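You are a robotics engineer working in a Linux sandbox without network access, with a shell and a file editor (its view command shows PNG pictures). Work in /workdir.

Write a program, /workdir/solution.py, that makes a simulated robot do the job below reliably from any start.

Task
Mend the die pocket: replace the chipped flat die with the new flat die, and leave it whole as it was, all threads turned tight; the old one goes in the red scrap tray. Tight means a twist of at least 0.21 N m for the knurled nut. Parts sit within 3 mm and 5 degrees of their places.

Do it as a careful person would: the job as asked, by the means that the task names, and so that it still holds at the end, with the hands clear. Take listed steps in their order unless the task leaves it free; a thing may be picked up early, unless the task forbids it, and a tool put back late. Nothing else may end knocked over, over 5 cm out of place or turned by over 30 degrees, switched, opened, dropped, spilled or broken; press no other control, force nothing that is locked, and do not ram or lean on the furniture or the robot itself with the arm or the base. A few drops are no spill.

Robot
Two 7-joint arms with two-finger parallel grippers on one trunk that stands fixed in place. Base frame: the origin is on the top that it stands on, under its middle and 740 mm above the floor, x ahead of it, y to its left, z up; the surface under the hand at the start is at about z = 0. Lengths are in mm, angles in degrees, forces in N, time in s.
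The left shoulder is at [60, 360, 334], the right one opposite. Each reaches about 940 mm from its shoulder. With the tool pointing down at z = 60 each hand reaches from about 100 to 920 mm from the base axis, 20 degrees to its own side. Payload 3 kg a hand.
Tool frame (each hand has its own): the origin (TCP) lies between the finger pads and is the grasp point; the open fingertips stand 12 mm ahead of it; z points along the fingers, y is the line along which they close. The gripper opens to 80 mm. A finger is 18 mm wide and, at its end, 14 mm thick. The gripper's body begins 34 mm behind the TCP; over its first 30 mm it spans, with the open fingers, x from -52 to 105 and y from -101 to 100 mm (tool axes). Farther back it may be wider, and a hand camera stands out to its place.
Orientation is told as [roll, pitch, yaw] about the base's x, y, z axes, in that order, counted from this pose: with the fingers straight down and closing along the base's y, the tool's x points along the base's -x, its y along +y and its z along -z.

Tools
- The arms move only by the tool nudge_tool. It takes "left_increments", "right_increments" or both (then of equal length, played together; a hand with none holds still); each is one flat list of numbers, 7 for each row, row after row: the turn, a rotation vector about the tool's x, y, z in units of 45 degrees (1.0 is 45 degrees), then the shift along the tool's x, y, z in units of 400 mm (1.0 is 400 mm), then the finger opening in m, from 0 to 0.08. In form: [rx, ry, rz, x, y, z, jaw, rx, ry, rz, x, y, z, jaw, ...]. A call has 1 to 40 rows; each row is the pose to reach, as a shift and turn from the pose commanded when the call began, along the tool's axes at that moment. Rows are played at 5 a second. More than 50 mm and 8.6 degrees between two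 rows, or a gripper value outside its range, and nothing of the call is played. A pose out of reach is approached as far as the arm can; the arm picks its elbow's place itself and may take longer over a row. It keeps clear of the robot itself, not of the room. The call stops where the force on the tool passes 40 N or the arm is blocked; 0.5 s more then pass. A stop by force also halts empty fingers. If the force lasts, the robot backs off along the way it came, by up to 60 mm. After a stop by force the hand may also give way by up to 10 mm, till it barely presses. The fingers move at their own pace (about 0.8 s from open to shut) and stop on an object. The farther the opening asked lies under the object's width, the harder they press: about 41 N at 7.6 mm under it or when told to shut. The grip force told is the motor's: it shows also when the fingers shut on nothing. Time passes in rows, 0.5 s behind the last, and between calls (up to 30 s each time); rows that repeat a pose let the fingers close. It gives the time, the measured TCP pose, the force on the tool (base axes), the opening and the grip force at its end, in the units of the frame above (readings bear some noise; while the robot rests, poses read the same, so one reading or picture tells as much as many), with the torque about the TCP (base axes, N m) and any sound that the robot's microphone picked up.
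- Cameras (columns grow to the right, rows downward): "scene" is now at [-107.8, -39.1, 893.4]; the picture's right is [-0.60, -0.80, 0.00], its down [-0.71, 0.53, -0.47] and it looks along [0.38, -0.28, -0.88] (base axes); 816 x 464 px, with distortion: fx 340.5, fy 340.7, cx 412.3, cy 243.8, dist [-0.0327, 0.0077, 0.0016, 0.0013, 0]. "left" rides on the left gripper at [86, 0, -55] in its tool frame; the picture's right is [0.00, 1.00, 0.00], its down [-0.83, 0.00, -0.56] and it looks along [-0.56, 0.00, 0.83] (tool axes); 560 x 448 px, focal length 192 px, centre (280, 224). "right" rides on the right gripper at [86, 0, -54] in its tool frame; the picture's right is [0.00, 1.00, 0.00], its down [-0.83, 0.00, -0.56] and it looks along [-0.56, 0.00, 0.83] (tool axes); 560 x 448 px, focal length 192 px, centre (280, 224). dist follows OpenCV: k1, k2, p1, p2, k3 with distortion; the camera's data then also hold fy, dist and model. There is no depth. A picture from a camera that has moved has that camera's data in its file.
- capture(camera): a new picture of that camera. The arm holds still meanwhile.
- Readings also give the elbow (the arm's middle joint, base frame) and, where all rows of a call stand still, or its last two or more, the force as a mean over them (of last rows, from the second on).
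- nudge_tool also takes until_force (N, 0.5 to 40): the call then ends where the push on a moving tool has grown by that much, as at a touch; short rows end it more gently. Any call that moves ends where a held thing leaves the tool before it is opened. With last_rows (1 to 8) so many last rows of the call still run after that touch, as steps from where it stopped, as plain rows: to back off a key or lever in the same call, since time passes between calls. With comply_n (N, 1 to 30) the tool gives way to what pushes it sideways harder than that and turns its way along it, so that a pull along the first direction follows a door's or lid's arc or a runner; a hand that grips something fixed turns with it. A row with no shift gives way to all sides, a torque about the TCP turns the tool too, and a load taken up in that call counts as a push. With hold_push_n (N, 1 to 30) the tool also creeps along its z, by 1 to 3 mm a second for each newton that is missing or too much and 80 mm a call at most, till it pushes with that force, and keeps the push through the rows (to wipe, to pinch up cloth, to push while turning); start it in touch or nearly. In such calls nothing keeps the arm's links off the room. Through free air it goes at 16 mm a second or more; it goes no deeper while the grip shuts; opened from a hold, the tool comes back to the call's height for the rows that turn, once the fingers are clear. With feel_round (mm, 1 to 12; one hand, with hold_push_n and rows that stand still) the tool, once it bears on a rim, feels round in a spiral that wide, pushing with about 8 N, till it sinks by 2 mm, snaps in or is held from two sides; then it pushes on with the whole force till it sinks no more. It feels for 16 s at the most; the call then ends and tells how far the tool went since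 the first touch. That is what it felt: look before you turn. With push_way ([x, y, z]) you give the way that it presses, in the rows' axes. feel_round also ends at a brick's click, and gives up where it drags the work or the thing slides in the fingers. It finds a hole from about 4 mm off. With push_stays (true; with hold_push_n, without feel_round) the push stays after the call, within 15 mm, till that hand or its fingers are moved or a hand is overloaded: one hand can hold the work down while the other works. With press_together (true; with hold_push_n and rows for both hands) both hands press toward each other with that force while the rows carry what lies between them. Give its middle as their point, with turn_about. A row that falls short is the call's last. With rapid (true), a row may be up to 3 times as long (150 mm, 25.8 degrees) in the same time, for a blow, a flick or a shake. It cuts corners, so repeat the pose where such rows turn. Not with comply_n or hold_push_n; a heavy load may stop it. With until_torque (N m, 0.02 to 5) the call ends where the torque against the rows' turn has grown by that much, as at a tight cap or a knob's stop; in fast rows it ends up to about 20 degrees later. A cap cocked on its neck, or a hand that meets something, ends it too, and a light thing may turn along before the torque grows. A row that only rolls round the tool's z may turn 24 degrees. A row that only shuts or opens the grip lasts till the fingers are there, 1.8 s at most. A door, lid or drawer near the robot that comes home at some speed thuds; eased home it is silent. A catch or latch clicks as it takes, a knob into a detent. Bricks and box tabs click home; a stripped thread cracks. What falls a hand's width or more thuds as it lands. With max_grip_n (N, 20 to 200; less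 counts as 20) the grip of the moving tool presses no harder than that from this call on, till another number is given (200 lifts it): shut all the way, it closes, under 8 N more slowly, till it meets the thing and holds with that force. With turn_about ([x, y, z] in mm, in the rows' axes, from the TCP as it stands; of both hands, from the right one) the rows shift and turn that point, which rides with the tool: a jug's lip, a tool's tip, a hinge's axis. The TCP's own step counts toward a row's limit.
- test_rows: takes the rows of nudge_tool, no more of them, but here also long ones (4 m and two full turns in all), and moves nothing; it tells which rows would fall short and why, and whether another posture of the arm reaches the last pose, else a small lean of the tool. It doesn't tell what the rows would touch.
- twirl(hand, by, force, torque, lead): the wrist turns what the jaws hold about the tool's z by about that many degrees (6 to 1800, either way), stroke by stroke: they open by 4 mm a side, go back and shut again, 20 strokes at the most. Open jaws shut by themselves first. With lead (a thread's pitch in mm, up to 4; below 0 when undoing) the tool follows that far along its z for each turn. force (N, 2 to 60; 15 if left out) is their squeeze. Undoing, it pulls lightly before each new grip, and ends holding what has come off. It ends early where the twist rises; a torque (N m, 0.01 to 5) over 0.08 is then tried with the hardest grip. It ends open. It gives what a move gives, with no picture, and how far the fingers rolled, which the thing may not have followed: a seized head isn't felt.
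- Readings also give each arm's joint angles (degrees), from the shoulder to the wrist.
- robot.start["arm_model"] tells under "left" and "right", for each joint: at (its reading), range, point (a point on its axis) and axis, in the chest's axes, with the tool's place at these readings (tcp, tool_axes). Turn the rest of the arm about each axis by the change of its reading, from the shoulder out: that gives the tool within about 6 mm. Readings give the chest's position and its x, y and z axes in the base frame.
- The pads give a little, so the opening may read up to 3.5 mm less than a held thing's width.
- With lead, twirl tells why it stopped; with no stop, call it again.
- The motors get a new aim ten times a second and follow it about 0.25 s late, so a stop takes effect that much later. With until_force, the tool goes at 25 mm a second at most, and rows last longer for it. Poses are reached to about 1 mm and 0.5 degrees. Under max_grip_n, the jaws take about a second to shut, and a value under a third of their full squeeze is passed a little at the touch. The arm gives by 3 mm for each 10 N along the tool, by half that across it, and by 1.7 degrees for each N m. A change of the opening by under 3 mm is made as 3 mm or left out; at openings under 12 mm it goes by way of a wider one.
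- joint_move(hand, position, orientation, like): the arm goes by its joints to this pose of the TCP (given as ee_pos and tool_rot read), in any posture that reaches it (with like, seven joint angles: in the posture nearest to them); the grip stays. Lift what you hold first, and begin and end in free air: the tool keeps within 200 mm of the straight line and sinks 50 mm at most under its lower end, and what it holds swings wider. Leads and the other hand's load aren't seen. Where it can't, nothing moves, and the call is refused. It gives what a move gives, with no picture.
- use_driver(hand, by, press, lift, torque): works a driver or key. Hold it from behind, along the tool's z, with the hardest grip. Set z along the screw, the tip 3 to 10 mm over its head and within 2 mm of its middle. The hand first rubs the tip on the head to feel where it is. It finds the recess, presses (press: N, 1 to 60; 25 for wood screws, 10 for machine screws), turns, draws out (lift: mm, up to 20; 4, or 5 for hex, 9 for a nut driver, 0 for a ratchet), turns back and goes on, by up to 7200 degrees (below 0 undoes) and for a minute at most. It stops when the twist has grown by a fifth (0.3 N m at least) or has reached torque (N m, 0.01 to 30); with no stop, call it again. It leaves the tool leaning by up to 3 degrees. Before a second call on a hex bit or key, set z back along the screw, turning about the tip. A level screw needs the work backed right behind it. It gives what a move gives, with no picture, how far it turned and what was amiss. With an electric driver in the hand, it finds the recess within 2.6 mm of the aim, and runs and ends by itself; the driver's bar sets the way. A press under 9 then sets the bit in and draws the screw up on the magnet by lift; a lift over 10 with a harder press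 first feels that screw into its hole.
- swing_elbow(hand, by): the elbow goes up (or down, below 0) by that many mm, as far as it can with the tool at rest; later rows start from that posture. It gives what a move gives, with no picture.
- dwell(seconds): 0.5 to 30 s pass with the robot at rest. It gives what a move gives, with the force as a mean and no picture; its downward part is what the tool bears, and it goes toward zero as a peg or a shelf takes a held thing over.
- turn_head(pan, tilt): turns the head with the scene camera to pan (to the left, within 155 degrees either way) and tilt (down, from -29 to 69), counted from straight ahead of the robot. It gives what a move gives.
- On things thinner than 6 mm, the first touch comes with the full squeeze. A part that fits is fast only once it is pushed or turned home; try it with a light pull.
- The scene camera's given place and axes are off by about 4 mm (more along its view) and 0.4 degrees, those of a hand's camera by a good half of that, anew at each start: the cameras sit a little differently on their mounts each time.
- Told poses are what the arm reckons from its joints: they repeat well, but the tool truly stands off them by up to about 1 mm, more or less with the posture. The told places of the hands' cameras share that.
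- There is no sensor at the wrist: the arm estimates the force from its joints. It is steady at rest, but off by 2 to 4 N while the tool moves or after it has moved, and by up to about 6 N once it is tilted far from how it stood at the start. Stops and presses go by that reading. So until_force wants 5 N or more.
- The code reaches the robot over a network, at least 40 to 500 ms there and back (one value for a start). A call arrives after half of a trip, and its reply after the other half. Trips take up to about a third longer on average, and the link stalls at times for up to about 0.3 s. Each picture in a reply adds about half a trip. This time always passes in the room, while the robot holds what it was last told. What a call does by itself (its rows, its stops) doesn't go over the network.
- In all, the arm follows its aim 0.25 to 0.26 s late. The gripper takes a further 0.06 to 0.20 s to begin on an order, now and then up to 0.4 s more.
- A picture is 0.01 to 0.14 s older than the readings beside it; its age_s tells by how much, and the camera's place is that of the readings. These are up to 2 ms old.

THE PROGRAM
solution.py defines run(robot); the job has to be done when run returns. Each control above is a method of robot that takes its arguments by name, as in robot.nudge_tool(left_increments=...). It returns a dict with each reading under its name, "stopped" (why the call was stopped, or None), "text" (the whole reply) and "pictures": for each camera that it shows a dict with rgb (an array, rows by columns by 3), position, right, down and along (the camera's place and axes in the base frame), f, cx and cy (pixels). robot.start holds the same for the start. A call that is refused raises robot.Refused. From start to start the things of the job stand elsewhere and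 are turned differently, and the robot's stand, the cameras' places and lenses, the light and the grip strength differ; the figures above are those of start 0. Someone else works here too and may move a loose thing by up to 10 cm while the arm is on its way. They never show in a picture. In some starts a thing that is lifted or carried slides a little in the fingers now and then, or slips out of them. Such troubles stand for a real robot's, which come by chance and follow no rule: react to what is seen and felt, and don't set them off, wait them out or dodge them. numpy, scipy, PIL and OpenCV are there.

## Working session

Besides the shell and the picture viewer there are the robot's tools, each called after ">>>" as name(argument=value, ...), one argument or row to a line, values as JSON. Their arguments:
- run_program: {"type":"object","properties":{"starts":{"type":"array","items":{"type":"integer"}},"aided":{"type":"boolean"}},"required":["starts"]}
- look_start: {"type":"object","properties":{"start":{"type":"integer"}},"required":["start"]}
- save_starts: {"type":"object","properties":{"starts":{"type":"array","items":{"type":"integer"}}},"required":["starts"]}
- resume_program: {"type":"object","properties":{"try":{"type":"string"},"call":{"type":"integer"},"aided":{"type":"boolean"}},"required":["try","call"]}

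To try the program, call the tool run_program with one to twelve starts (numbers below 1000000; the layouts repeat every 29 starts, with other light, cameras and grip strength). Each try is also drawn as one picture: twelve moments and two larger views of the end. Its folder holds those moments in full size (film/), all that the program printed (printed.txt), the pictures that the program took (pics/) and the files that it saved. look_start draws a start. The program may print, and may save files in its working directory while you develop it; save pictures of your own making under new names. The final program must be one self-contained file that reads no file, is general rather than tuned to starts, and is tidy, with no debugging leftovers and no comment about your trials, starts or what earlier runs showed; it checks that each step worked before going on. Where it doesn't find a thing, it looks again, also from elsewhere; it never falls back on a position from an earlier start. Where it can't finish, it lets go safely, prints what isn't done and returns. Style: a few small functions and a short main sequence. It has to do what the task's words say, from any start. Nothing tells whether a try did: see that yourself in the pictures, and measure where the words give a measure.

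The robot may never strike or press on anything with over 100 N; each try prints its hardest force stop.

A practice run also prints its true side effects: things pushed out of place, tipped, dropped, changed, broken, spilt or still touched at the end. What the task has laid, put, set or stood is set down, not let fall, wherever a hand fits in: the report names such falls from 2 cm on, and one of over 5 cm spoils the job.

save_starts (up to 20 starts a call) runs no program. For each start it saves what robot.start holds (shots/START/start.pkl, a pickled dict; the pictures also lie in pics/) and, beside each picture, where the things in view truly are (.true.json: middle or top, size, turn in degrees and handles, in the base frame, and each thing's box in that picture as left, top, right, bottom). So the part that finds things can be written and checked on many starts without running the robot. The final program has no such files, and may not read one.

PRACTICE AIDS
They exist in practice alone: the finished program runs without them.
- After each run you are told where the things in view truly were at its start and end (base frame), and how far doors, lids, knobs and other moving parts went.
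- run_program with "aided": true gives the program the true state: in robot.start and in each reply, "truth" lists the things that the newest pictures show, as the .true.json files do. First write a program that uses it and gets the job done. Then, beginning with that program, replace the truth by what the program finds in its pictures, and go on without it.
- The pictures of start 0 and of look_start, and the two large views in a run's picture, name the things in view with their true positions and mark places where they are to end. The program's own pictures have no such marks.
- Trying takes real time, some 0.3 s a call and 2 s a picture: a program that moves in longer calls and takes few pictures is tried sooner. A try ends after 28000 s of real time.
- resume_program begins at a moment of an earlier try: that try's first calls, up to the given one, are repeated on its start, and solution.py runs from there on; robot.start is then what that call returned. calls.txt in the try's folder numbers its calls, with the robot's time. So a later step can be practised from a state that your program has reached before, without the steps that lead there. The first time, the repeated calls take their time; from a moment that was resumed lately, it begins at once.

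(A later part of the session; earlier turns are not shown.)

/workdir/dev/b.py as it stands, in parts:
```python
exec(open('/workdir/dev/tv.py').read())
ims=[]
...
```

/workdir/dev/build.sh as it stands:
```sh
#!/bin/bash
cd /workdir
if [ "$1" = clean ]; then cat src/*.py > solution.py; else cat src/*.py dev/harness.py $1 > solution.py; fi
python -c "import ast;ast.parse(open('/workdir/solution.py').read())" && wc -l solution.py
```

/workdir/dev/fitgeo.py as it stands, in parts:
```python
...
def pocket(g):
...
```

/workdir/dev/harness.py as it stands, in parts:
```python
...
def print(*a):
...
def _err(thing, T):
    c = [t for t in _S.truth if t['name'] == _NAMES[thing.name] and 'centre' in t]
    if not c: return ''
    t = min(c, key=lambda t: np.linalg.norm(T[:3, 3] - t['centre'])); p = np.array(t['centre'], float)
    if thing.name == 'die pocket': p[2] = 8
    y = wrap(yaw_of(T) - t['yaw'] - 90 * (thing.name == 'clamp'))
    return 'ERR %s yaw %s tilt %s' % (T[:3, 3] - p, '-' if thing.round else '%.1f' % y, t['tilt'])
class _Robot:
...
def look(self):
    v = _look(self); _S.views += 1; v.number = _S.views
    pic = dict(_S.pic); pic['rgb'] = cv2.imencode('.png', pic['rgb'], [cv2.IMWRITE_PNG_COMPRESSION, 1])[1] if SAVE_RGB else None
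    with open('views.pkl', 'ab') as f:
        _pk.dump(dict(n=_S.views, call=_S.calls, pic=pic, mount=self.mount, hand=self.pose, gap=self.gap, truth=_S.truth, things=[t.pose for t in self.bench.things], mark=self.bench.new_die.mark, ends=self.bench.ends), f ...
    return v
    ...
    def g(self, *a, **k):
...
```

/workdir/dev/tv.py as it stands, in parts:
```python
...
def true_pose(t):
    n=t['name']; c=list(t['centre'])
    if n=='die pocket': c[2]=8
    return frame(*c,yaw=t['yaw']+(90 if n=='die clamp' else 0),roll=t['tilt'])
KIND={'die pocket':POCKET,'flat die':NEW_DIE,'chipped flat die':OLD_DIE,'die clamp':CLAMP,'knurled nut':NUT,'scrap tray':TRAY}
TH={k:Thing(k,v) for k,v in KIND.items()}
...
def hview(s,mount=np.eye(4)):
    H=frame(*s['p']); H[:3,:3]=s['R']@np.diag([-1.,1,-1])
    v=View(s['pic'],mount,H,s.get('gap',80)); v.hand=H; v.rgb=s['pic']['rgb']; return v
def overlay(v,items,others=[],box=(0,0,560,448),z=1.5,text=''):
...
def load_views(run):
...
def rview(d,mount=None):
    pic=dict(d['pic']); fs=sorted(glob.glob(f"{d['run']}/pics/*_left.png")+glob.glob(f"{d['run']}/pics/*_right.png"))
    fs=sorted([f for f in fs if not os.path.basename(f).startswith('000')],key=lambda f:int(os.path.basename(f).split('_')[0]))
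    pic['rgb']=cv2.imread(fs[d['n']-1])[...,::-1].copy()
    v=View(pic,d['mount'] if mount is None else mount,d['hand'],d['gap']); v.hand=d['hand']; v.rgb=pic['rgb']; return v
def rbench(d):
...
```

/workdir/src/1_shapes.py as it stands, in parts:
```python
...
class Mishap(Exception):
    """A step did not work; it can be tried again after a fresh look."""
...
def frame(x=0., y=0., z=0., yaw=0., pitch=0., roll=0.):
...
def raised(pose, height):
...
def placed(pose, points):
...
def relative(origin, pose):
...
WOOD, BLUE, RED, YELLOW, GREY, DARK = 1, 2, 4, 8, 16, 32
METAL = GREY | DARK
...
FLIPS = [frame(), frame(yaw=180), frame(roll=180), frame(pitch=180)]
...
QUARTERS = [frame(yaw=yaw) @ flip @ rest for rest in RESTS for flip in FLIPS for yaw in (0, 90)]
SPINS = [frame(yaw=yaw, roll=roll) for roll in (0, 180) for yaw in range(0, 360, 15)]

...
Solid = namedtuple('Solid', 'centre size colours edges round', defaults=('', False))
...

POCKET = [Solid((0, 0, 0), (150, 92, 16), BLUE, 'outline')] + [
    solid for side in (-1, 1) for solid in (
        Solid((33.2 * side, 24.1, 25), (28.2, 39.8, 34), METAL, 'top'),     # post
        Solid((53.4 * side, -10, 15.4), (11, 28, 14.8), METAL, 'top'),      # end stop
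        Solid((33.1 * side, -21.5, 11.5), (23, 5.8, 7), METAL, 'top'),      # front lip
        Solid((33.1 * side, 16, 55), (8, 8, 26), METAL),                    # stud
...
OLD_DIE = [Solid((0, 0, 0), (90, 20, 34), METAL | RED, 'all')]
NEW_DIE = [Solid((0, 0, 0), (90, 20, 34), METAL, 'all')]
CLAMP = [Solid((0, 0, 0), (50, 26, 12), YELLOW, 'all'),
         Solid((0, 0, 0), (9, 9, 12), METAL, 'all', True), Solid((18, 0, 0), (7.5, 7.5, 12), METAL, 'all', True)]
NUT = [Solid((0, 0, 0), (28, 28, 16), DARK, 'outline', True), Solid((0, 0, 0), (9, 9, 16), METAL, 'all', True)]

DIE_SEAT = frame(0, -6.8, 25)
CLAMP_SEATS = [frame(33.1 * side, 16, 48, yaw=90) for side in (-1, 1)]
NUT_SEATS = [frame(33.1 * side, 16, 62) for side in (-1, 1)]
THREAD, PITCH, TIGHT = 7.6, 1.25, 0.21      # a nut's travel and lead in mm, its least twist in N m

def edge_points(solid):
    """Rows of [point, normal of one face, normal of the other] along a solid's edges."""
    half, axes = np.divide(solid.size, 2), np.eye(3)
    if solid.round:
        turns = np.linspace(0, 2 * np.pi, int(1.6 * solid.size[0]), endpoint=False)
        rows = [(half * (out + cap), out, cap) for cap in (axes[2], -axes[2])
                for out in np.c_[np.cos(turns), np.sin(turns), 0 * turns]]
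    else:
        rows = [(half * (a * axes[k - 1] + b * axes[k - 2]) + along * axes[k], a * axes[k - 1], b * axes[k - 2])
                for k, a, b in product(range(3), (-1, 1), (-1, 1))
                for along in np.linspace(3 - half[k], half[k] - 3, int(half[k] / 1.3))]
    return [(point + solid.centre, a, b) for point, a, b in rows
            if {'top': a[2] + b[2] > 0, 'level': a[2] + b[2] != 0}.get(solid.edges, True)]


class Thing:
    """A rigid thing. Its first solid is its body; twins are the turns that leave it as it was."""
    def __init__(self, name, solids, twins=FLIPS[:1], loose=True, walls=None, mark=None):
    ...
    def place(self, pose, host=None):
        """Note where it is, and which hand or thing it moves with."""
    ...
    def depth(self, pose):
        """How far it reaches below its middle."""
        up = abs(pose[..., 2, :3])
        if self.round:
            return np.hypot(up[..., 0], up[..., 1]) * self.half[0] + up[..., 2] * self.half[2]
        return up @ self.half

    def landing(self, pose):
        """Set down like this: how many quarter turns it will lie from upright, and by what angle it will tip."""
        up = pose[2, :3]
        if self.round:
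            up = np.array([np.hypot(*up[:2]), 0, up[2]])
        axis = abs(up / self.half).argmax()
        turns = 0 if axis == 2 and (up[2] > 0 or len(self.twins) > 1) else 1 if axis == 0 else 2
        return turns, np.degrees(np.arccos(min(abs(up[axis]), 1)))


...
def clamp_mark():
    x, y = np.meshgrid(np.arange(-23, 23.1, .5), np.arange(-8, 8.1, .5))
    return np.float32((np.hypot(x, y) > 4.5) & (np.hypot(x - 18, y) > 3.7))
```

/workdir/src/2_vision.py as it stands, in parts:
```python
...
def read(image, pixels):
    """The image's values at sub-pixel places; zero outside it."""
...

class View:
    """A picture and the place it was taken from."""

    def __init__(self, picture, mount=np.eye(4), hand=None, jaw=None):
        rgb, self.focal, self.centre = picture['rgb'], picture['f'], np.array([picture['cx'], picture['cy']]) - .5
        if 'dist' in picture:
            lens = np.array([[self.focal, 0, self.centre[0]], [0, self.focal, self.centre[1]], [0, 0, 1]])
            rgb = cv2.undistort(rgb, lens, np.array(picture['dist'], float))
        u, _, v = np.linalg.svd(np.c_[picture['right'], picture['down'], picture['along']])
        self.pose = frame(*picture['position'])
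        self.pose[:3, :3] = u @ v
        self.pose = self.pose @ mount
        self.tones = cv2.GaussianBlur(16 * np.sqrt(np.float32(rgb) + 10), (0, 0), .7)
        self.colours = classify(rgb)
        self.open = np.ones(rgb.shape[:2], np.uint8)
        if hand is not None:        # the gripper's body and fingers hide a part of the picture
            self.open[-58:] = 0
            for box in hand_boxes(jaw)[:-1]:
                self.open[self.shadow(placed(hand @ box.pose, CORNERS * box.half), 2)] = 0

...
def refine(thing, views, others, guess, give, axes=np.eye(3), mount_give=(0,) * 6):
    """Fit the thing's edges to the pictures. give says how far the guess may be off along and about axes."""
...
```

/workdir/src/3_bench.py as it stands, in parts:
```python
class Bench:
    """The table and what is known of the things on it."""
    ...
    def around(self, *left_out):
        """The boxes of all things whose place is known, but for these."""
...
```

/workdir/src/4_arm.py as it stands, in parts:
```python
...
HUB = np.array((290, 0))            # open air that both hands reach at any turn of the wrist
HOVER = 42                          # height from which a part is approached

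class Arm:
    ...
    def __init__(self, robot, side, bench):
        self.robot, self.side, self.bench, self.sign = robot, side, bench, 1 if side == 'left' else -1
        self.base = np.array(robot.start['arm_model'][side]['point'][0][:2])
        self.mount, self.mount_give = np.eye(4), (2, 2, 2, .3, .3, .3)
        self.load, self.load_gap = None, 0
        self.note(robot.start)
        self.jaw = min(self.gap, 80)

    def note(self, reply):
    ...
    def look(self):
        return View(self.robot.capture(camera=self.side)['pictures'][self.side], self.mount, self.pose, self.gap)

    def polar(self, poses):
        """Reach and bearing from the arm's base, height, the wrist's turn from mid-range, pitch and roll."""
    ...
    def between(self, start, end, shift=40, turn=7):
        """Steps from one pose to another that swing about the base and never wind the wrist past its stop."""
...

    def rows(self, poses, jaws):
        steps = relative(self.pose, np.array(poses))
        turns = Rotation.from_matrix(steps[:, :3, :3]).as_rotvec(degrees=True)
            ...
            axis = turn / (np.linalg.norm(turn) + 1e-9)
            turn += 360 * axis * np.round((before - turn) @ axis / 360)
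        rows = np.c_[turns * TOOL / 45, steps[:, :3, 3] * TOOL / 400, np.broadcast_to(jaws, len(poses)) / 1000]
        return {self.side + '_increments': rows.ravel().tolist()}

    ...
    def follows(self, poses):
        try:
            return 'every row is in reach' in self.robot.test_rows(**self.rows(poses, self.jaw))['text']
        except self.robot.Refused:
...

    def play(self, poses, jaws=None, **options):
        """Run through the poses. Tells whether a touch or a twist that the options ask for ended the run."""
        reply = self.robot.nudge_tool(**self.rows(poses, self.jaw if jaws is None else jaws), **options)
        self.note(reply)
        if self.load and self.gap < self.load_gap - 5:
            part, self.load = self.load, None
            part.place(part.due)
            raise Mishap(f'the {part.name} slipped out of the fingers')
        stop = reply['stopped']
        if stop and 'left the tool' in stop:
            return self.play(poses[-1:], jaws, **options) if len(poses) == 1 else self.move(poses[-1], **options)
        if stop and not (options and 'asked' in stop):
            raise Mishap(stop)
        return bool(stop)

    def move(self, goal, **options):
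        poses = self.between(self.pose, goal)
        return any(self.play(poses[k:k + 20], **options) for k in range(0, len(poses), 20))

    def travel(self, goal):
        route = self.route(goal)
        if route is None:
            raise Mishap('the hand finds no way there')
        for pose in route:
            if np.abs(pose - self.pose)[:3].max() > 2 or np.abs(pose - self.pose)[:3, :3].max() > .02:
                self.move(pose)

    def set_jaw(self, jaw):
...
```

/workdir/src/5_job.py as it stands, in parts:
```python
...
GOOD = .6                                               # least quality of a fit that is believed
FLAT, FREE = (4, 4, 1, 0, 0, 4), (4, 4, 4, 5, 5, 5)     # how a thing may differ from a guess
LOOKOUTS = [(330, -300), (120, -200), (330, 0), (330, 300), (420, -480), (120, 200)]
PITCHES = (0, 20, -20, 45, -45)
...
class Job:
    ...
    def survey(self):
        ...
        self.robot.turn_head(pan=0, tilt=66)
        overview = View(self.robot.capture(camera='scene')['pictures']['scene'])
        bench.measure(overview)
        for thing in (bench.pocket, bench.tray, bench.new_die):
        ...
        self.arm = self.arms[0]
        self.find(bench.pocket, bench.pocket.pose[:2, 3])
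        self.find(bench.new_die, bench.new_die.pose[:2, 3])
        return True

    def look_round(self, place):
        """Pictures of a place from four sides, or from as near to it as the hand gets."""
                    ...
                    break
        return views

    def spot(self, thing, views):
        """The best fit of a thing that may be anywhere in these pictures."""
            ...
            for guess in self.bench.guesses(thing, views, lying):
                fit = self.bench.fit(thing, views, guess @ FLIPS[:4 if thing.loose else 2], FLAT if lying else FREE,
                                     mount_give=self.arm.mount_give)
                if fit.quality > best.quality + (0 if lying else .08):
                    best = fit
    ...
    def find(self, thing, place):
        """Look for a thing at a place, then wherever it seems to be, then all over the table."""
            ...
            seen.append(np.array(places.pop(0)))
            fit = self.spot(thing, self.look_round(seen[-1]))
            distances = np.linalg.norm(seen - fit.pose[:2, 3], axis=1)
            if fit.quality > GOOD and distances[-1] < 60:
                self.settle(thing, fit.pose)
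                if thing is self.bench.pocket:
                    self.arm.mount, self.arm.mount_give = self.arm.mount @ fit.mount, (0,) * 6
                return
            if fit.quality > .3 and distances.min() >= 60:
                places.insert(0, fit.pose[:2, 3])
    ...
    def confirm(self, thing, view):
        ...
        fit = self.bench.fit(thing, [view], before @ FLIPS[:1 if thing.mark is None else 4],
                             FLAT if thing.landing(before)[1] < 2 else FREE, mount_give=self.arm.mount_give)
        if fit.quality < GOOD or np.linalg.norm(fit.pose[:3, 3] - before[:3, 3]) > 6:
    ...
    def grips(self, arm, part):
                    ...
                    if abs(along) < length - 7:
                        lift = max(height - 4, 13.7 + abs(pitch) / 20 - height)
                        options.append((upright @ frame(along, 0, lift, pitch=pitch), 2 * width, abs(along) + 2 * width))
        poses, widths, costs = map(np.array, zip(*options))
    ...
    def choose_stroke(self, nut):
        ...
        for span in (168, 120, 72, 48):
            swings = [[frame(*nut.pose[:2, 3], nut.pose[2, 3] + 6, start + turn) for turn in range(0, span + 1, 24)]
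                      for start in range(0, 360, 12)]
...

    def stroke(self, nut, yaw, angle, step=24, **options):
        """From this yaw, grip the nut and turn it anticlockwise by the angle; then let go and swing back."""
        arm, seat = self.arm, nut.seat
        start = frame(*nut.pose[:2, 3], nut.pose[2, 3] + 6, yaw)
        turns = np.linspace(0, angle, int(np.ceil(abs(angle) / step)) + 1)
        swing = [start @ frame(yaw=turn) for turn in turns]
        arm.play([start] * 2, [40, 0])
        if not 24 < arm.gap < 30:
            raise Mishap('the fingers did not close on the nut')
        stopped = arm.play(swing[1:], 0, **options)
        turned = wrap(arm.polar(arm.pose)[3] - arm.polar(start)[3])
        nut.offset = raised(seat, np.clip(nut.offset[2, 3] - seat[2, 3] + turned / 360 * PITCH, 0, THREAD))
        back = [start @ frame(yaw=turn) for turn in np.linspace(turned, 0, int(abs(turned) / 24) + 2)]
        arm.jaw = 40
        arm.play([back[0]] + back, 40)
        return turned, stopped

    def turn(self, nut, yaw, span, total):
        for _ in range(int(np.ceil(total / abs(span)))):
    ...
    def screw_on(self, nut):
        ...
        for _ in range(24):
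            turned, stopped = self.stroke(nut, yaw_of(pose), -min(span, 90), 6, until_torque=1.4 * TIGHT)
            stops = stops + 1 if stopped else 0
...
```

```bash
cd /workdir; python - <<'E'
import re
def sub(f, a, b, n=1):
    s=open(f).read(); assert s.count(a)>=1, (f,a); 
    if n==1: assert s.count(a)==1, (f,a,s.count(a))
    open(f,'w').write(s.replace(a,b))
f='src/1_shapes.py'
sub(f,"SPINS = [frame(yaw=yaw, roll=roll) for roll in (0, 180) for yaw in range(0, 360, 15)]","SPINS = [frame(yaw=yaw) for yaw in range(0, 360, 15)]")
sub(f,"(150, 92, 16), BLUE","(148.4, 90.6, 16), BLUE")
sub(f,"""CLAMP = [Solid((0, 0, 0), (50, 26, 12), YELLOW, 'all'),
         Solid((0, 0, 0), (9, 9, 12), METAL, 'all', True), Solid((18, 0, 0), (7.5, 7.5, 12), METAL, 'all', True)]
NUT = [Solid((0, 0, 0), (28, 28, 16), DARK, 'outline', True), Solid((0, 0, 0), (9, 9, 16), METAL, 'all', True)]
""","""CLAMP = [Solid((0, 0, 0), (50, 25.6, 12), YELLOW, 'level'),
         Solid((-1, 0, 0), (9, 9, 12), METAL, 'all', True),                 # hole for the stud
         Solid((17, 0, 0), (7.5, 7.5, 12), METAL, 'all', True)]             # hole for the pin
NUT = [Solid((0, 0, 0), (27.8, 27.8, 10), DARK, 'outline', True),
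       Solid((0, 0, -8), (15, 15, 6), DARK, '', True),                      # collar
       Solid((0, 0, -3), (8.5, 8.5, 16), METAL, 'all', True)]               # bore
""")
sub(f,"frame(33.1 * side, 16, 48, yaw=90)","frame(33.1 * side, 17.1, 48, yaw=90)")
sub(f,"frame(33.1 * side, 16, 62)","frame(33.1 * side, 16.1, 65)")
sub(f,"""        up = abs(pose[..., 2, :3])
        if self.round:
            return np.hypot(up[..., 0], up[..., 1]) * self.half[0] + up[..., 2] * self.half[2]
        return up @ self.half
""","""        up = pose[..., 2, :3]
        spread = np.stack([np.hypot(up[..., 0], up[..., 1]), 0 * up[..., 1], up[..., 2]], -1) if self.round else up
        return np.max([abs(spread) @ solid.size / 2 - up @ solid.centre for solid in self.solids], axis=0)
""")
sub(f,"turns = 0 if axis == 2 and (up[2] > 0 or len(self.twins) > 1) else 1 if axis == 0 else 2","turns = 0 if axis == 2 and (up[2] * self.twins[:, 2, 2]).max() > 0 else 1 if axis == 0 else 2")
sub(f,"(np.hypot(x, y) > 4.5) & (np.hypot(x - 18, y) > 3.7)","(np.hypot(x + 1, y) > 4.5) & (np.hypot(x - 17, y) > 3.7)")
f='src/2_vision.py'
sub(f,"""    def __init__(self, picture, mount=np.eye(4), hand=None, jaw=None):
        rgb, self.focal, self.centre = picture['rgb'], picture['f'], np.array([picture['cx'], picture['cy']]) - .5
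""","""    def __init__(self, picture, pose, hand=None, jaw=None):
        rgb, self.pose = picture['rgb'], pose
        self.focal, self.centre = picture['f'], np.array([picture['cx'], picture['cy']]) - .5
""")
sub(f,"""        u, _, v = np.linalg.svd(np.c_[picture['right'], picture['down'], picture['along']])
        self.pose = frame(*picture['position'])
        self.pose[:3, :3] = u @ v
        self.pose = self.pose @ mount
""","")
sub(f,"""class View:
""","""def told_pose(picture):
    pose = frame(*picture['position'])
    pose[:3, :3] = Rotation.from_matrix(np.c_[picture['right'], picture['down'], picture['along']]).as_matrix()
    return pose


class View:
""")
f='src/4_arm.py'
sub(f,"HOVER = 42 ","CAMERA = frame(-85.7, 0, 54.8, 90, 0, 145.8)    # on the hand, give or take its mount\nHOVER = 42 ")
sub(f,"self.mount, self.mount_give = np.eye(4), (2, 2, 2, .3, .3, .3)","self.camera, self.mount_give = CAMERA, (2, 2, 4, .3, .3, .3)")
sub(f,"""        return View(self.robot.capture(camera=self.side)['pictures'][self.side], self.mount, self.pose, self.gap)
""","""        picture = self.robot.capture(camera=self.side)['pictures'][self.side]
        return View(picture, self.pose @ self.camera, self.pose, self.gap)
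""")
f='dev/tv.py'
sub(f,"v=View(s['pic'],mount,H,s.get('gap',80))","v=View(s['pic'],H@CAMERA@mount,H,s.get('gap',80))")
sub(f,"v=View(pic,d['mount'] if mount is None else mount,d['hand'],d['gap'])","v=View(pic,d['hand']@(d['camera'] if mount is None else CAMERA@mount),d['hand'],d['gap'])")
sub(f,"    if n=='die pocket': c[2]=8\n","    if n=='die pocket': c[2]=8\n    if n=='knurled nut': c[2]+=3*np.cos(np.radians(t['tilt']))\n")
f='dev/harness.py'
sub(f,"mount=self.mount,","camera=self.camera,")
sub(f,"    if thing.name == 'die pocket': p[2] = 8\n","    if thing.name == 'die pocket': p[2] = 8\n    if thing.name == 'nut': p += 3 * T[:3, 2]\n")
E
cat > dev/t_cal.py <<'E'
exec(open('/workdir/dev/tv.py').read())
def moved(solids,seat): return [s._replace(centre=tuple(placed(seat,np.array([s.centre],float))[0]),size=tuple(abs(seat[:3,:3])@s.size)) for s in solids]
W=POCKET+moved([OLD_DIE[0]._replace(edges='top')],DIE_SEAT)+[x for s in CLAMP_SEATS for x in moved(CLAMP[:1],s)]+[x for s in NUT_SEATS for x in moved(NUT[:1],s)]
whole=Thing('whole',W,loose=False)
def mv(M): return np.r_[M[:3,3],Rotation.from_matrix(M[:3,:3]).as_rotvec(degrees=True)]
for r in ('017_start2','017_start3','017_start31','017_start60'):
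    D=load_views('runs/'+r)
    for o in (0,21):
        V={n:rview(D[n+o],np.eye(4)) for n in range(1,22)}
        t=[t for t in D[5+o]['truth'] if t['name']=='die pocket'][0]; P=true_pose(t)
        B=Bench(); B.pocket.place(P); others=B.around(B.pocket)
        give=(4,4,0,0,0,4); mg=(2,2,4,.3,.3,.3)
        ref=refine(whole,[V[n] for n in (1,2,3,4,5,6,7,8,9,11,13,15,16,18,19,21)],[],P,give,mount_give=(4,4,8,.6,.6,.6))
        print(r,o,'ref q %.2f'%ref.quality,mv(ref.mount),'pose',mv(relative(P,ref.pose)))
        for name,ns in (('4x125',(5,6,7,8)),('96/160',(9,11,3,4)),):
            for nm,th,ot in (('pocket',B.pocket,others),('whole',whole,[])):
                f=refine(th,[V[n] for n in ns],ot,P,give,mount_give=mg)
                # effect: error of a point 42 under the TCP as triangulated
                p=placed(np.linalg.inv(CAMERA@ref.mount),np.array([[0,0,-50.]])); q=placed(CAMERA@f.mount,p)[0]
                e=(CAMERA@f.mount)[:3,3]; g=e+(q-e)*(-50-e[2])/(q[2]-e[2])
                print('    ',name,nm,'q %.2f'%f.quality,mv(relative(ref.mount,f.mount)),'at',q-[0,0,-50],'on plane',g[:2])
E
python dev/t_cal.py
```

```text
017_start2 0 ref q 0.50 [ 1.53  0.9   3.52  0.11 -0.02 -0.14] pose [0.42 0.48 0.   0.   0.   0.07]
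     4x125 pocket q 0.80 [-0.67 -0.93 -0.97 -0.4   0.18  0.22] at [-0.61 -0.3   0.86] on plane [ 0.09 -0.31]
     4x125 whole q 0.54 [-0.23 -0.58 -0.26 -0.26  0.08  0.13] at [-0.18 -0.07  0.26] on plane [ 0.04 -0.07]
     96/160 pocket q 0.78 [-0.7  -0.34 -0.86 -0.16  0.16  0.2 ] at [-0.48 -0.38  0.75] on plane [ 0.14 -0.39]
     96/160 whole q 0.54 [-0.09 -0.32 -0.14 -0.12  0.04  0.11] at [-0.12 -0.01  0.11] on plane [-0.04 -0.02]
017_start2 21 ref q 0.56 [-0.23 -0.72 -3.92  0.09 -0.02  0.04] pose [ 0.59 -0.29  0.    0.    0.   -0.17]
     4x125 pocket q 0.87 [-0.25 -0.1  -0.89 -0.12  0.07  0.01] at [-0.36 -0.08  0.87] on plane [ 0.36 -0.08]
     4x125 whole q 0.58 [-0.25 -0.09 -0.37 -0.05  0.07  0.01] at [-0.2  -0.08  0.33] on plane [ 0.08 -0.07]
     96/160 pocket q 0.88 [-0.36 -0.05 -0.74 -0.15  0.09  0.03] at [-0.17 -0.14  0.81] on plane [ 0.5  -0.13]
     96/160 whole q 0.59 [-0.02 -0.34 -0.03 -0.14  0.01 -0.04] at [-0.04  0.01  0.05] on plane [0.   0.01]
017_start3 0 ref q 0.52 [-0.37  0.34 -1.45 -0.34 -0.28  0.34] pose [-0.7  -1.09  0.    0.    0.   -0.5 ]
     4x125 pocket q 0.79 [-1.33 -0.15 -1.4  -0.14  0.3  -0.25] at [-0.66 -0.57  1.29] on plane [ 0.39 -0.56]
     4x125 whole q 0.55 [-1.14 -0.23 -0.73 -0.04  0.26 -0.29] at [-0.55 -0.47  0.53] on plane [-0.11 -0.46]
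     96/160 pocket q 0.86 [-0.53 -0.01 -0.43 -0.07  0.25 -0.32] at [-0.13  0.12  0.46] on plane [0.24 0.13]
     96/160 whole q 0.56 [-0.6   0.17  0.13  0.08  0.26 -0.31] at [ 0.06  0.08 -0.12] on plane [-0.04  0.08]
017_start3 21 ref q 0.54 [ 0.3   0.15 -1.34 -0.1  -0.21  0.19] pose [-0.27 -0.3   0.    0.    0.   -0.16]
     4x125 pocket q 0.92 [-0.8  -0.19 -0.54 -0.14  0.25 -0.15] at [-0.2  -0.18  0.55] on plane [ 0.25 -0.18]
     4x125 whole q 0.58 [-0.5  -0.12 -0.11 -0.05  0.17 -0.22] at [-0.06 -0.06  0.1 ] on plane [ 0.02 -0.06]
     96/160 pocket q 0.87 [-1.12  0.25 -0.51 -0.04  0.29 -0.11] at [ 0.   -0.42  0.63] on plane [ 0.51 -0.42]
     96/160 whole q 0.57 [-0.65 -0.21  0.01 -0.08  0.18 -0.2 ] at [-0.01 -0.19  0.  ] on plane [-0.01 -0.19]
017_start31 0 ref q 0.53 [-1.7  -2.21  1.23 -0.22 -0.05  0.1 ] pose [ 0.57  0.27  0.    0.    0.   -0.  ]
     4x125 pocket q 0.88 [-0.28  0.64 -0.78  0.04  0.08  0.  ] at [ 0.01 -0.09  0.94] on plane [ 0.8  -0.07]
     4x125 whole q 0.55 [-0.1   0.43 -0.3   0.1   0.02 -0.05] at [ 0.01 -0.03  0.33] on plane [ 0.29 -0.03]
     96/160 pocket q 0.83 [-0.03  0.37 -0.68  0.04  0.03 -0.05] at [-0.16  0.04  0.71] on plane [0.43 0.06]
     96/160 whole q 0.55 [ 0.02  0.26 -0.16  0.11  0.   -0.07] at [-0.07  0.05  0.11] on plane [0.02 0.05]
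017_start31 21 ref q 0.51 [-0.56  1.9  -0.84  0.13  0.07 -0.14] pose [ 0.54 -0.14  0.    0.    0.    0.2 ]
     4x125 pocket q 0.89 [-0.2  -0.54 -0.55 -0.27 -0.02  0.21] at [-0.24 -0.27  0.56] on plane [ 0.21 -0.27]
     4x125 whole q 0.54 [ 0.16 -0.35 -0.16 -0.16 -0.1   0.14] at [-0.07 -0.1   0.18] on plane [ 0.07 -0.1 ]
     96/160 pocket q 0.86 [-0.39 -0.04 -0.69 -0.15  0.04  0.25] at [-0.14 -0.34  0.77] on plane [ 0.48 -0.34]
     96/160 whole q 0.54 [ 0.09 -0.45 -0.17 -0.18 -0.08  0.16] at [-0.14 -0.12  0.16] on plane [-0.01 -0.12]
017_start60 0 ref q 0.61 [ 0.56 -1.45 -3.88  0.06 -0.24  0.37] pose [ 0.57  0.71  0.    0.    0.   -0.19]
     4x125 pocket q 0.85 [-0.91 -0.52 -0.64 -0.27  0.27 -0.33] at [-0.29 -0.17  0.66] on plane [ 0.26 -0.16]
     4x125 whole q 0.65 [-0.78 -0.28 -0.14 -0.15  0.25 -0.36] at [-0.03 -0.09  0.19] on plane [ 0.13 -0.09]
     96/160 pocket q 0.87 [-1.08  0.29 -0.64  0.01  0.38 -0.25] at [-0.14 -0.09  0.69] on plane [ 0.43 -0.09]
     96/160 whole q 0.65 [-0.8   0.29 -0.17  0.1   0.32 -0.3 ] at [-0.04  0.06  0.16] on plane [0.09 0.06]
017_start60 21 ref q 0.52 [-1.99 -0.82  0.28 -0.17 -0.15  0.15] pose [ 0.23 -0.49  0.    0.    0.   -0.19]
     4x125 pocket q 0.87 [-0.3   0.69 -1.09  0.05  0.12 -0.08] at [-0.14  0.    1.21] on plane [0.86 0.03]
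     4x125 whole q 0.56 [-0.15  0.17 -0.44  0.03  0.09 -0.11] at [-0.17  0.08  0.41] on plane [0.17 0.09]
     96/160 pocket q 0.83 [-0.26  0.55 -1.17  0.06  0.14 -0.06] at [-0.32  0.09  1.19] on plane [0.66 0.12]
     96/160 whole q 0.56 [-0.1  -0.21 -0.27 -0.01  0.08 -0.11] at [-0.31  0.1   0.11] on plane [-0.22  0.1 ]
```

```bash
cd /workdir; python - <<'E'
def sub(f, a, b):
    s=open(f).read(); assert s.count(a)==1, (f,a,s.count(a))
    open(f,'w').write(s.replace(a,b))
f='src/1_shapes.py'
sub(f,"""

def edge_points(solid):""","""WHOLE = POCKET + [solids[0]._replace(centre=seat[:3, 3], size=abs(seat[:3, :3]) @ solids[0].size)
                  for solids, seats in ((OLD_DIE, [DIE_SEAT]), (CLAMP, CLAMP_SEATS), (NUT, NUT_SEATS)) for seat in seats]


def edge_points(solid):""")
f='src/4_arm.py'
sub(f,"""        reply = self.robot.nudge_tool(**self.rows(poses, self.jaw if jaws is None else jaws), **options)
        self.note(reply)
        if self.load and self.gap < self.load_gap - 5:
            part, self.load = self.load, None
            part.place(part.due)
            raise Mishap(f'the {part.name} slipped out of the fingers')
        stop = reply['stopped']
        if stop and 'left the tool' in stop:
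            return self.play(poses[-1:], jaws, **options) if len(poses) == 1 else self.move(poses[-1], **options)
        if stop and not (options and 'asked' in stop):
""","""        try:
            reply = self.robot.nudge_tool(**self.rows(poses), **options)
        except self.robot.Refused as refusal:
            raise Mishap(refusal) from refusal
        self.note(reply)
        stop = reply['stopped'] or ''
        if self.load and (self.gap < self.load_gap - 5 or 'left the tool' in stop):
            part, self.load = self.load, None
            part.place(part.due)
            raise Mishap(f'the {part.name} slipped out of the fingers')
        if stop and not (options and 'asked' in stop):
""")
sub(f,"def play(self, poses, jaws=None, **options):","def play(self, poses, **options):")
sub(f,"def rows(self, poses, jaws):","def rows(self, poses):")
sub(f,"np.broadcast_to(jaws, len(poses)) / 1000]","np.full(len(poses), self.jaw / 1000)]")
sub(f,"self.rows(poses, self.jaw))['text']","self.rows(poses))['text']")
sub(f,"""    def move(self, goal, **options):
        poses = self.between(self.pose, goal)
        return any(self.play(poses[k:k + 20], **options) for k in range(0, len(poses), 20))
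""","""    def move(self, goal, **options):
        while len(poses := self.between(self.pose, goal)) > 30:
            self.play(poses[:25])
        return self.play(poses, **options)

    def roll(self, angle, step=24, **options):
        \"\"\"Turn the hand anticlockwise about its own axis.\"\"\"
        turns = np.linspace(0, angle, int(abs(angle) / step) + 2)[1:]
        return self.play([self.pose @ frame(yaw=turn) for turn in turns], **options)
""")
sub(f,"""            if np.abs(pose - self.pose)[:3].max() > 2 or np.abs(pose - self.pose)[:3, :3].max() > .02:
                self.move(pose)
""","""            self.settle_at(pose, 2)

    def settle_at(self, pose, slack):
        \"\"\"Move to the pose, unless the hand is there already within so many mm and half as many degrees.\"\"\"
        miss = relative(pose, self.pose)
        if max(*abs(miss[:3, 3]), 2 * np.degrees(Rotation.from_matrix(miss[:3, :3]).magnitude())) > slack:
            self.move(pose)
""")
f='src/5_job.py'
sub(f,"""        overview = View(self.robot.capture(camera='scene')['pictures']['scene'])
""","""        picture = self.robot.capture(camera='scene')['pictures']['scene']
        overview = View(picture, told_pose(picture))
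""")
sub(f,"""        self.find(bench.pocket, bench.pocket.pose[:2, 3])
        self.find(bench.new_die, bench.new_die.pose[:2, 3])
        return True
""","""        self.calibrate(self.find(bench.pocket, bench.pocket.pose[:2, 3]))
        self.find(bench.new_die, bench.new_die.pose[:2, 3])
        return True

    def calibrate(self, views):
        \"\"\"Work out from pictures of the whole pocket how the camera sits on the hand.\"\"\"
        arm, pocket = self.arm, self.bench.pocket
        fit = refine(Thing('', WHOLE), views, [], pocket.pose, FLAT, mount_give=arm.mount_give)
        pocket.place(fit.pose)
        arm.camera, arm.mount_give = arm.camera @ fit.mount, (0,) * 6
""")
sub(f,"FLAT, FREE = (4, 4, 1, 0, 0, 4), (4, 4, 4, 5, 5, 5) ","FLAT, FREE = (4, 4, 0, 0, 0, 4), (4, 4, 4, 5, 5, 5) ")
sub(f,"""                fit = self.bench.fit(thing, views, guess @ FLIPS[:4 if thing.loose else 2], FLAT if lying else FREE,
                                     mount_give=self.arm.mount_give)
""","""                flips = guess @ FLIPS[:4 if thing.loose else 2]
                if lying:
                    flips[:, 2, 3] = thing.depth(flips)
                fit = self.bench.fit(thing, views, flips, FLAT if lying else FREE, mount_give=self.arm.mount_give)
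""")
sub(f,"""            fit = self.spot(thing, self.look_round(seen[-1]))
""","""            views = self.look_round(seen[-1])
            fit = self.spot(thing, views)
""")
sub(f,"""                if thing is self.bench.pocket:
                    self.arm.mount, self.arm.mount_give = self.arm.mount @ fit.mount, (0,) * 6
                return
""","""                return views
""")
sub(f,"""                             FLAT if thing.landing(before)[1] < 2 else FREE, mount_give=self.arm.mount_give)""",
"""                             LEVEL if thing.landing(before)[1] < 2 else FREE, mount_give=self.arm.mount_give)""")
sub(f,"LOOKOUTS =","LEVEL = (4, 4, 1, 0, 0, 4)\nLOOKOUTS =")
sub(f,"""                        lift = max(height - 4, 13.7 + abs(pitch) / 20 - height)
""","""                        lift = max(0 if part.round else height - 4, 13.7 + abs(pitch) / 20 - part.depth(part.pose))
""")
sub(f,"frame(*nut.pose[:2, 3], nut.pose[2, 3] + 6, start + turn)","frame(*nut.pose[:2, 3], nut.pose[2, 3] + 3, start + turn)")
s=open(f).read()
a=s.index("    def stroke("); b=s.index("    def turn(")
s=s[:a]+'''    def stroke(self, nut, yaw, angle, step=24, **options):
        """From this yaw, grip the nut and turn it anticlockwise by the angle; then let go and swing back."""
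        arm, start = self.arm, frame(*nut.pose[:2, 3], nut.pose[2, 3] + 3, yaw)
        arm.settle_at(start, 1)
        arm.set_jaw(0)
        if not 24 < arm.gap < 30:
            raise Mishap('the fingers did not close on the nut')
        stopped = arm.roll(angle, step, **options)
        turned = arm.polar(arm.pose)[3] - arm.polar(start)[3]
        nut.offset = raised(nut.seat, np.clip(nut.offset[2, 3] - nut.seat[2, 3] + turned / 360 * PITCH, 0, THREAD))
        arm.set_jaw(40)
        arm.roll(-turned)
        return stopped

'''+s[b:]
s=s.replace("turned, stopped = self.stroke(","stopped = self.stroke(")
open(f,'w').write(s)
E
dev/build.sh
```

```text
1099 solution.py
```

>>> run_program(
  starts=[2,3],
  aided=true,
)

```text
start 2: the program ran to its end; ended at 664 s after 582 calls; force stops 0; side effects: none; picture: runs/018_start2/film.png
truly, at the start (base frame, mm): die pocket middle [318.0, -126.0, 37.0], turned -40.0 degrees; flat die middle [320.0, -303.0, 17.0], turned 129.0 degrees; die clamp middle [304.0, -92.0, 56.0], turned -40.0 degrees; die clamp middle [355.0, -134.0, 56.0], turned -40.0 degrees; knurled nut middle [303.0, -93.0, 70.0], turned -40.0 degrees; knurled nut middle [354.0, -135.0, 70.0], turned -40.0 degrees; chipped flat die middle [315.0, -131.0, 33.0], turned -40.0 degrees; red scrap tray top [400.0, 130.0, 4.0], turned -90.0 degrees; leaflet middle [631.0, -172.0, 133.0], turned -94.0 degrees; scrap tray middle [400.0, 130.0, 15.0], turned -90.0 degrees; job card middle [660.0, 320.0, 0.0], turned -103.0 degrees
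truly, at the end (base frame, mm): die pocket middle [319.0, -126.0, 37.0], turned -40.0 degrees; flat die middle [320.0, -303.0, 17.0], turned 129.0 degrees; die clamp middle [310.0, 301.0, 6.0], turned -30.0 degrees; die clamp middle [249.0, 181.0, 6.0], turned -30.0 degrees; knurled nut middle [219.0, 61.0, 8.0], turned -178.0 degrees; knurled nut middle [429.0, -298.0, 8.0], turned 121.0 degrees; chipped flat die middle [401.0, 133.0, 21.0], turned 91.0 degrees; red scrap tray top [402.0, 133.0, 4.0], turned -90.0 degrees
[390] Trying again: the chipped die slipped out of the fingers.
solution.py:673: UserWarning: Gimbal lock detected. Setting third angle to zero since it is not possible to uniquely determine all angles.
  fit = self.bench.fit(thing, views, flips, FLAT if lying else FREE, mount_give=self.arm.mount_give)
[433] Trying again: the chipped die does not go down into its place.
[445] Trying again: the chipped die does not go down into its place.
[457] Trying again: the chipped die does not go down into its place.
[469] Trying again: the chipped die does not go down into its place.
[480] Trying again: the chipped die does not go down into its place.
[491] Trying again: the chipped die does not go down into its place.
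[503] Trying again: the chipped die does not go down into its place.
[514] Trying again: the chipped die does not go down into its place.
[525] Trying again: the chipped die does not go down into its place.
[537] Trying again: the chipped die does not go down into its place.
[549] Trying again: the chipped die does not go down into its place.
[561] Trying again: the chipped die does not go down into its place.
[573] Trying again: the chipped die does not go down into its place.
[573] Stopped: it failed again and again. Not done: put the chipped die in the scrap tray; put the new die in its place; put the clamp in its place; put the clamp in its place; screw a nut on tight; screw a nut on tight.
calls 582 views 101 tests 123 clock 664 wall 416 cpu 52

start 3: the program ran to its end; ended at 1031 s after 636 calls; force stops 0; side effects: none; picture: runs/018_start3/film.png
truly, at the start (base frame, mm): die pocket middle [356.0, -151.0, 37.0], turned -38.0 degrees; flat die middle [150.0, -94.0, 17.0], turned 87.0 degrees; die clamp middle [340.0, -117.0, 56.0], turned -38.0 degrees; die clamp middle [392.0, -158.0, 56.0], turned -38.0 degrees; knurled nut middle [340.0, -118.0, 70.0], turned -38.0 degrees; knurled nut middle [392.0, -159.0, 70.0], turned -38.0 degrees; chipped flat die middle [352.0, -156.0, 33.0], turned -38.0 degrees; red scrap tray top [350.0, 130.0, 4.0], turned -90.0 degrees; leaflet middle [561.0, -67.0, 133.0], turned -91.0 degrees; scrap tray middle [350.0, 130.0, 15.0], turned -90.0 degrees; job card middle [610.0, 320.0, 0.0], turned -103.0 degrees; leaflet middle [891.0, -120.0, 133.0], turned 90.0 degrees
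truly, at the end (base frame, mm): die pocket middle [356.0, -151.0, 37.0], turned -38.0 degrees; flat die middle [150.0, -94.0, 17.0], turned 87.0 degrees; die clamp middle [310.0, 300.0, 6.0], turned 0.0 degrees; die clamp middle [159.0, 152.0, 6.0], turned 29.0 degrees; knurled nut middle [341.0, -29.0, 8.0], turned 66.0 degrees; knurled nut middle [221.0, 61.0, 8.0], turned -131.0 degrees; chipped flat die middle [172.0, 139.0, 29.0], turned -102.0 degrees; red scrap tray top [350.0, 130.0, 4.0], turned -90.0 degrees
solution.py:673: UserWarning: Gimbal lock detected. Setting third angle to zero since it is not possible to uniquely determine all angles.
  fit = self.bench.fit(thing, views, flips, FLAT if lying else FREE, mount_give=self.arm.mount_give)
[120] Trying again: the nut slipped out of the fingers.
[460] Trying again: the chipped die slipped out of the fingers.
[628] Stopped: the scrap tray is nowhere to be seen. Not done: put the chipped die in the scrap tray; put the new die in its place; put the clamp in its place; put the clamp in its place; screw a nut on tight; screw a nut on tight.
calls 636 views 106 tests 199 clock 1031 wall 574 cpu 88
```

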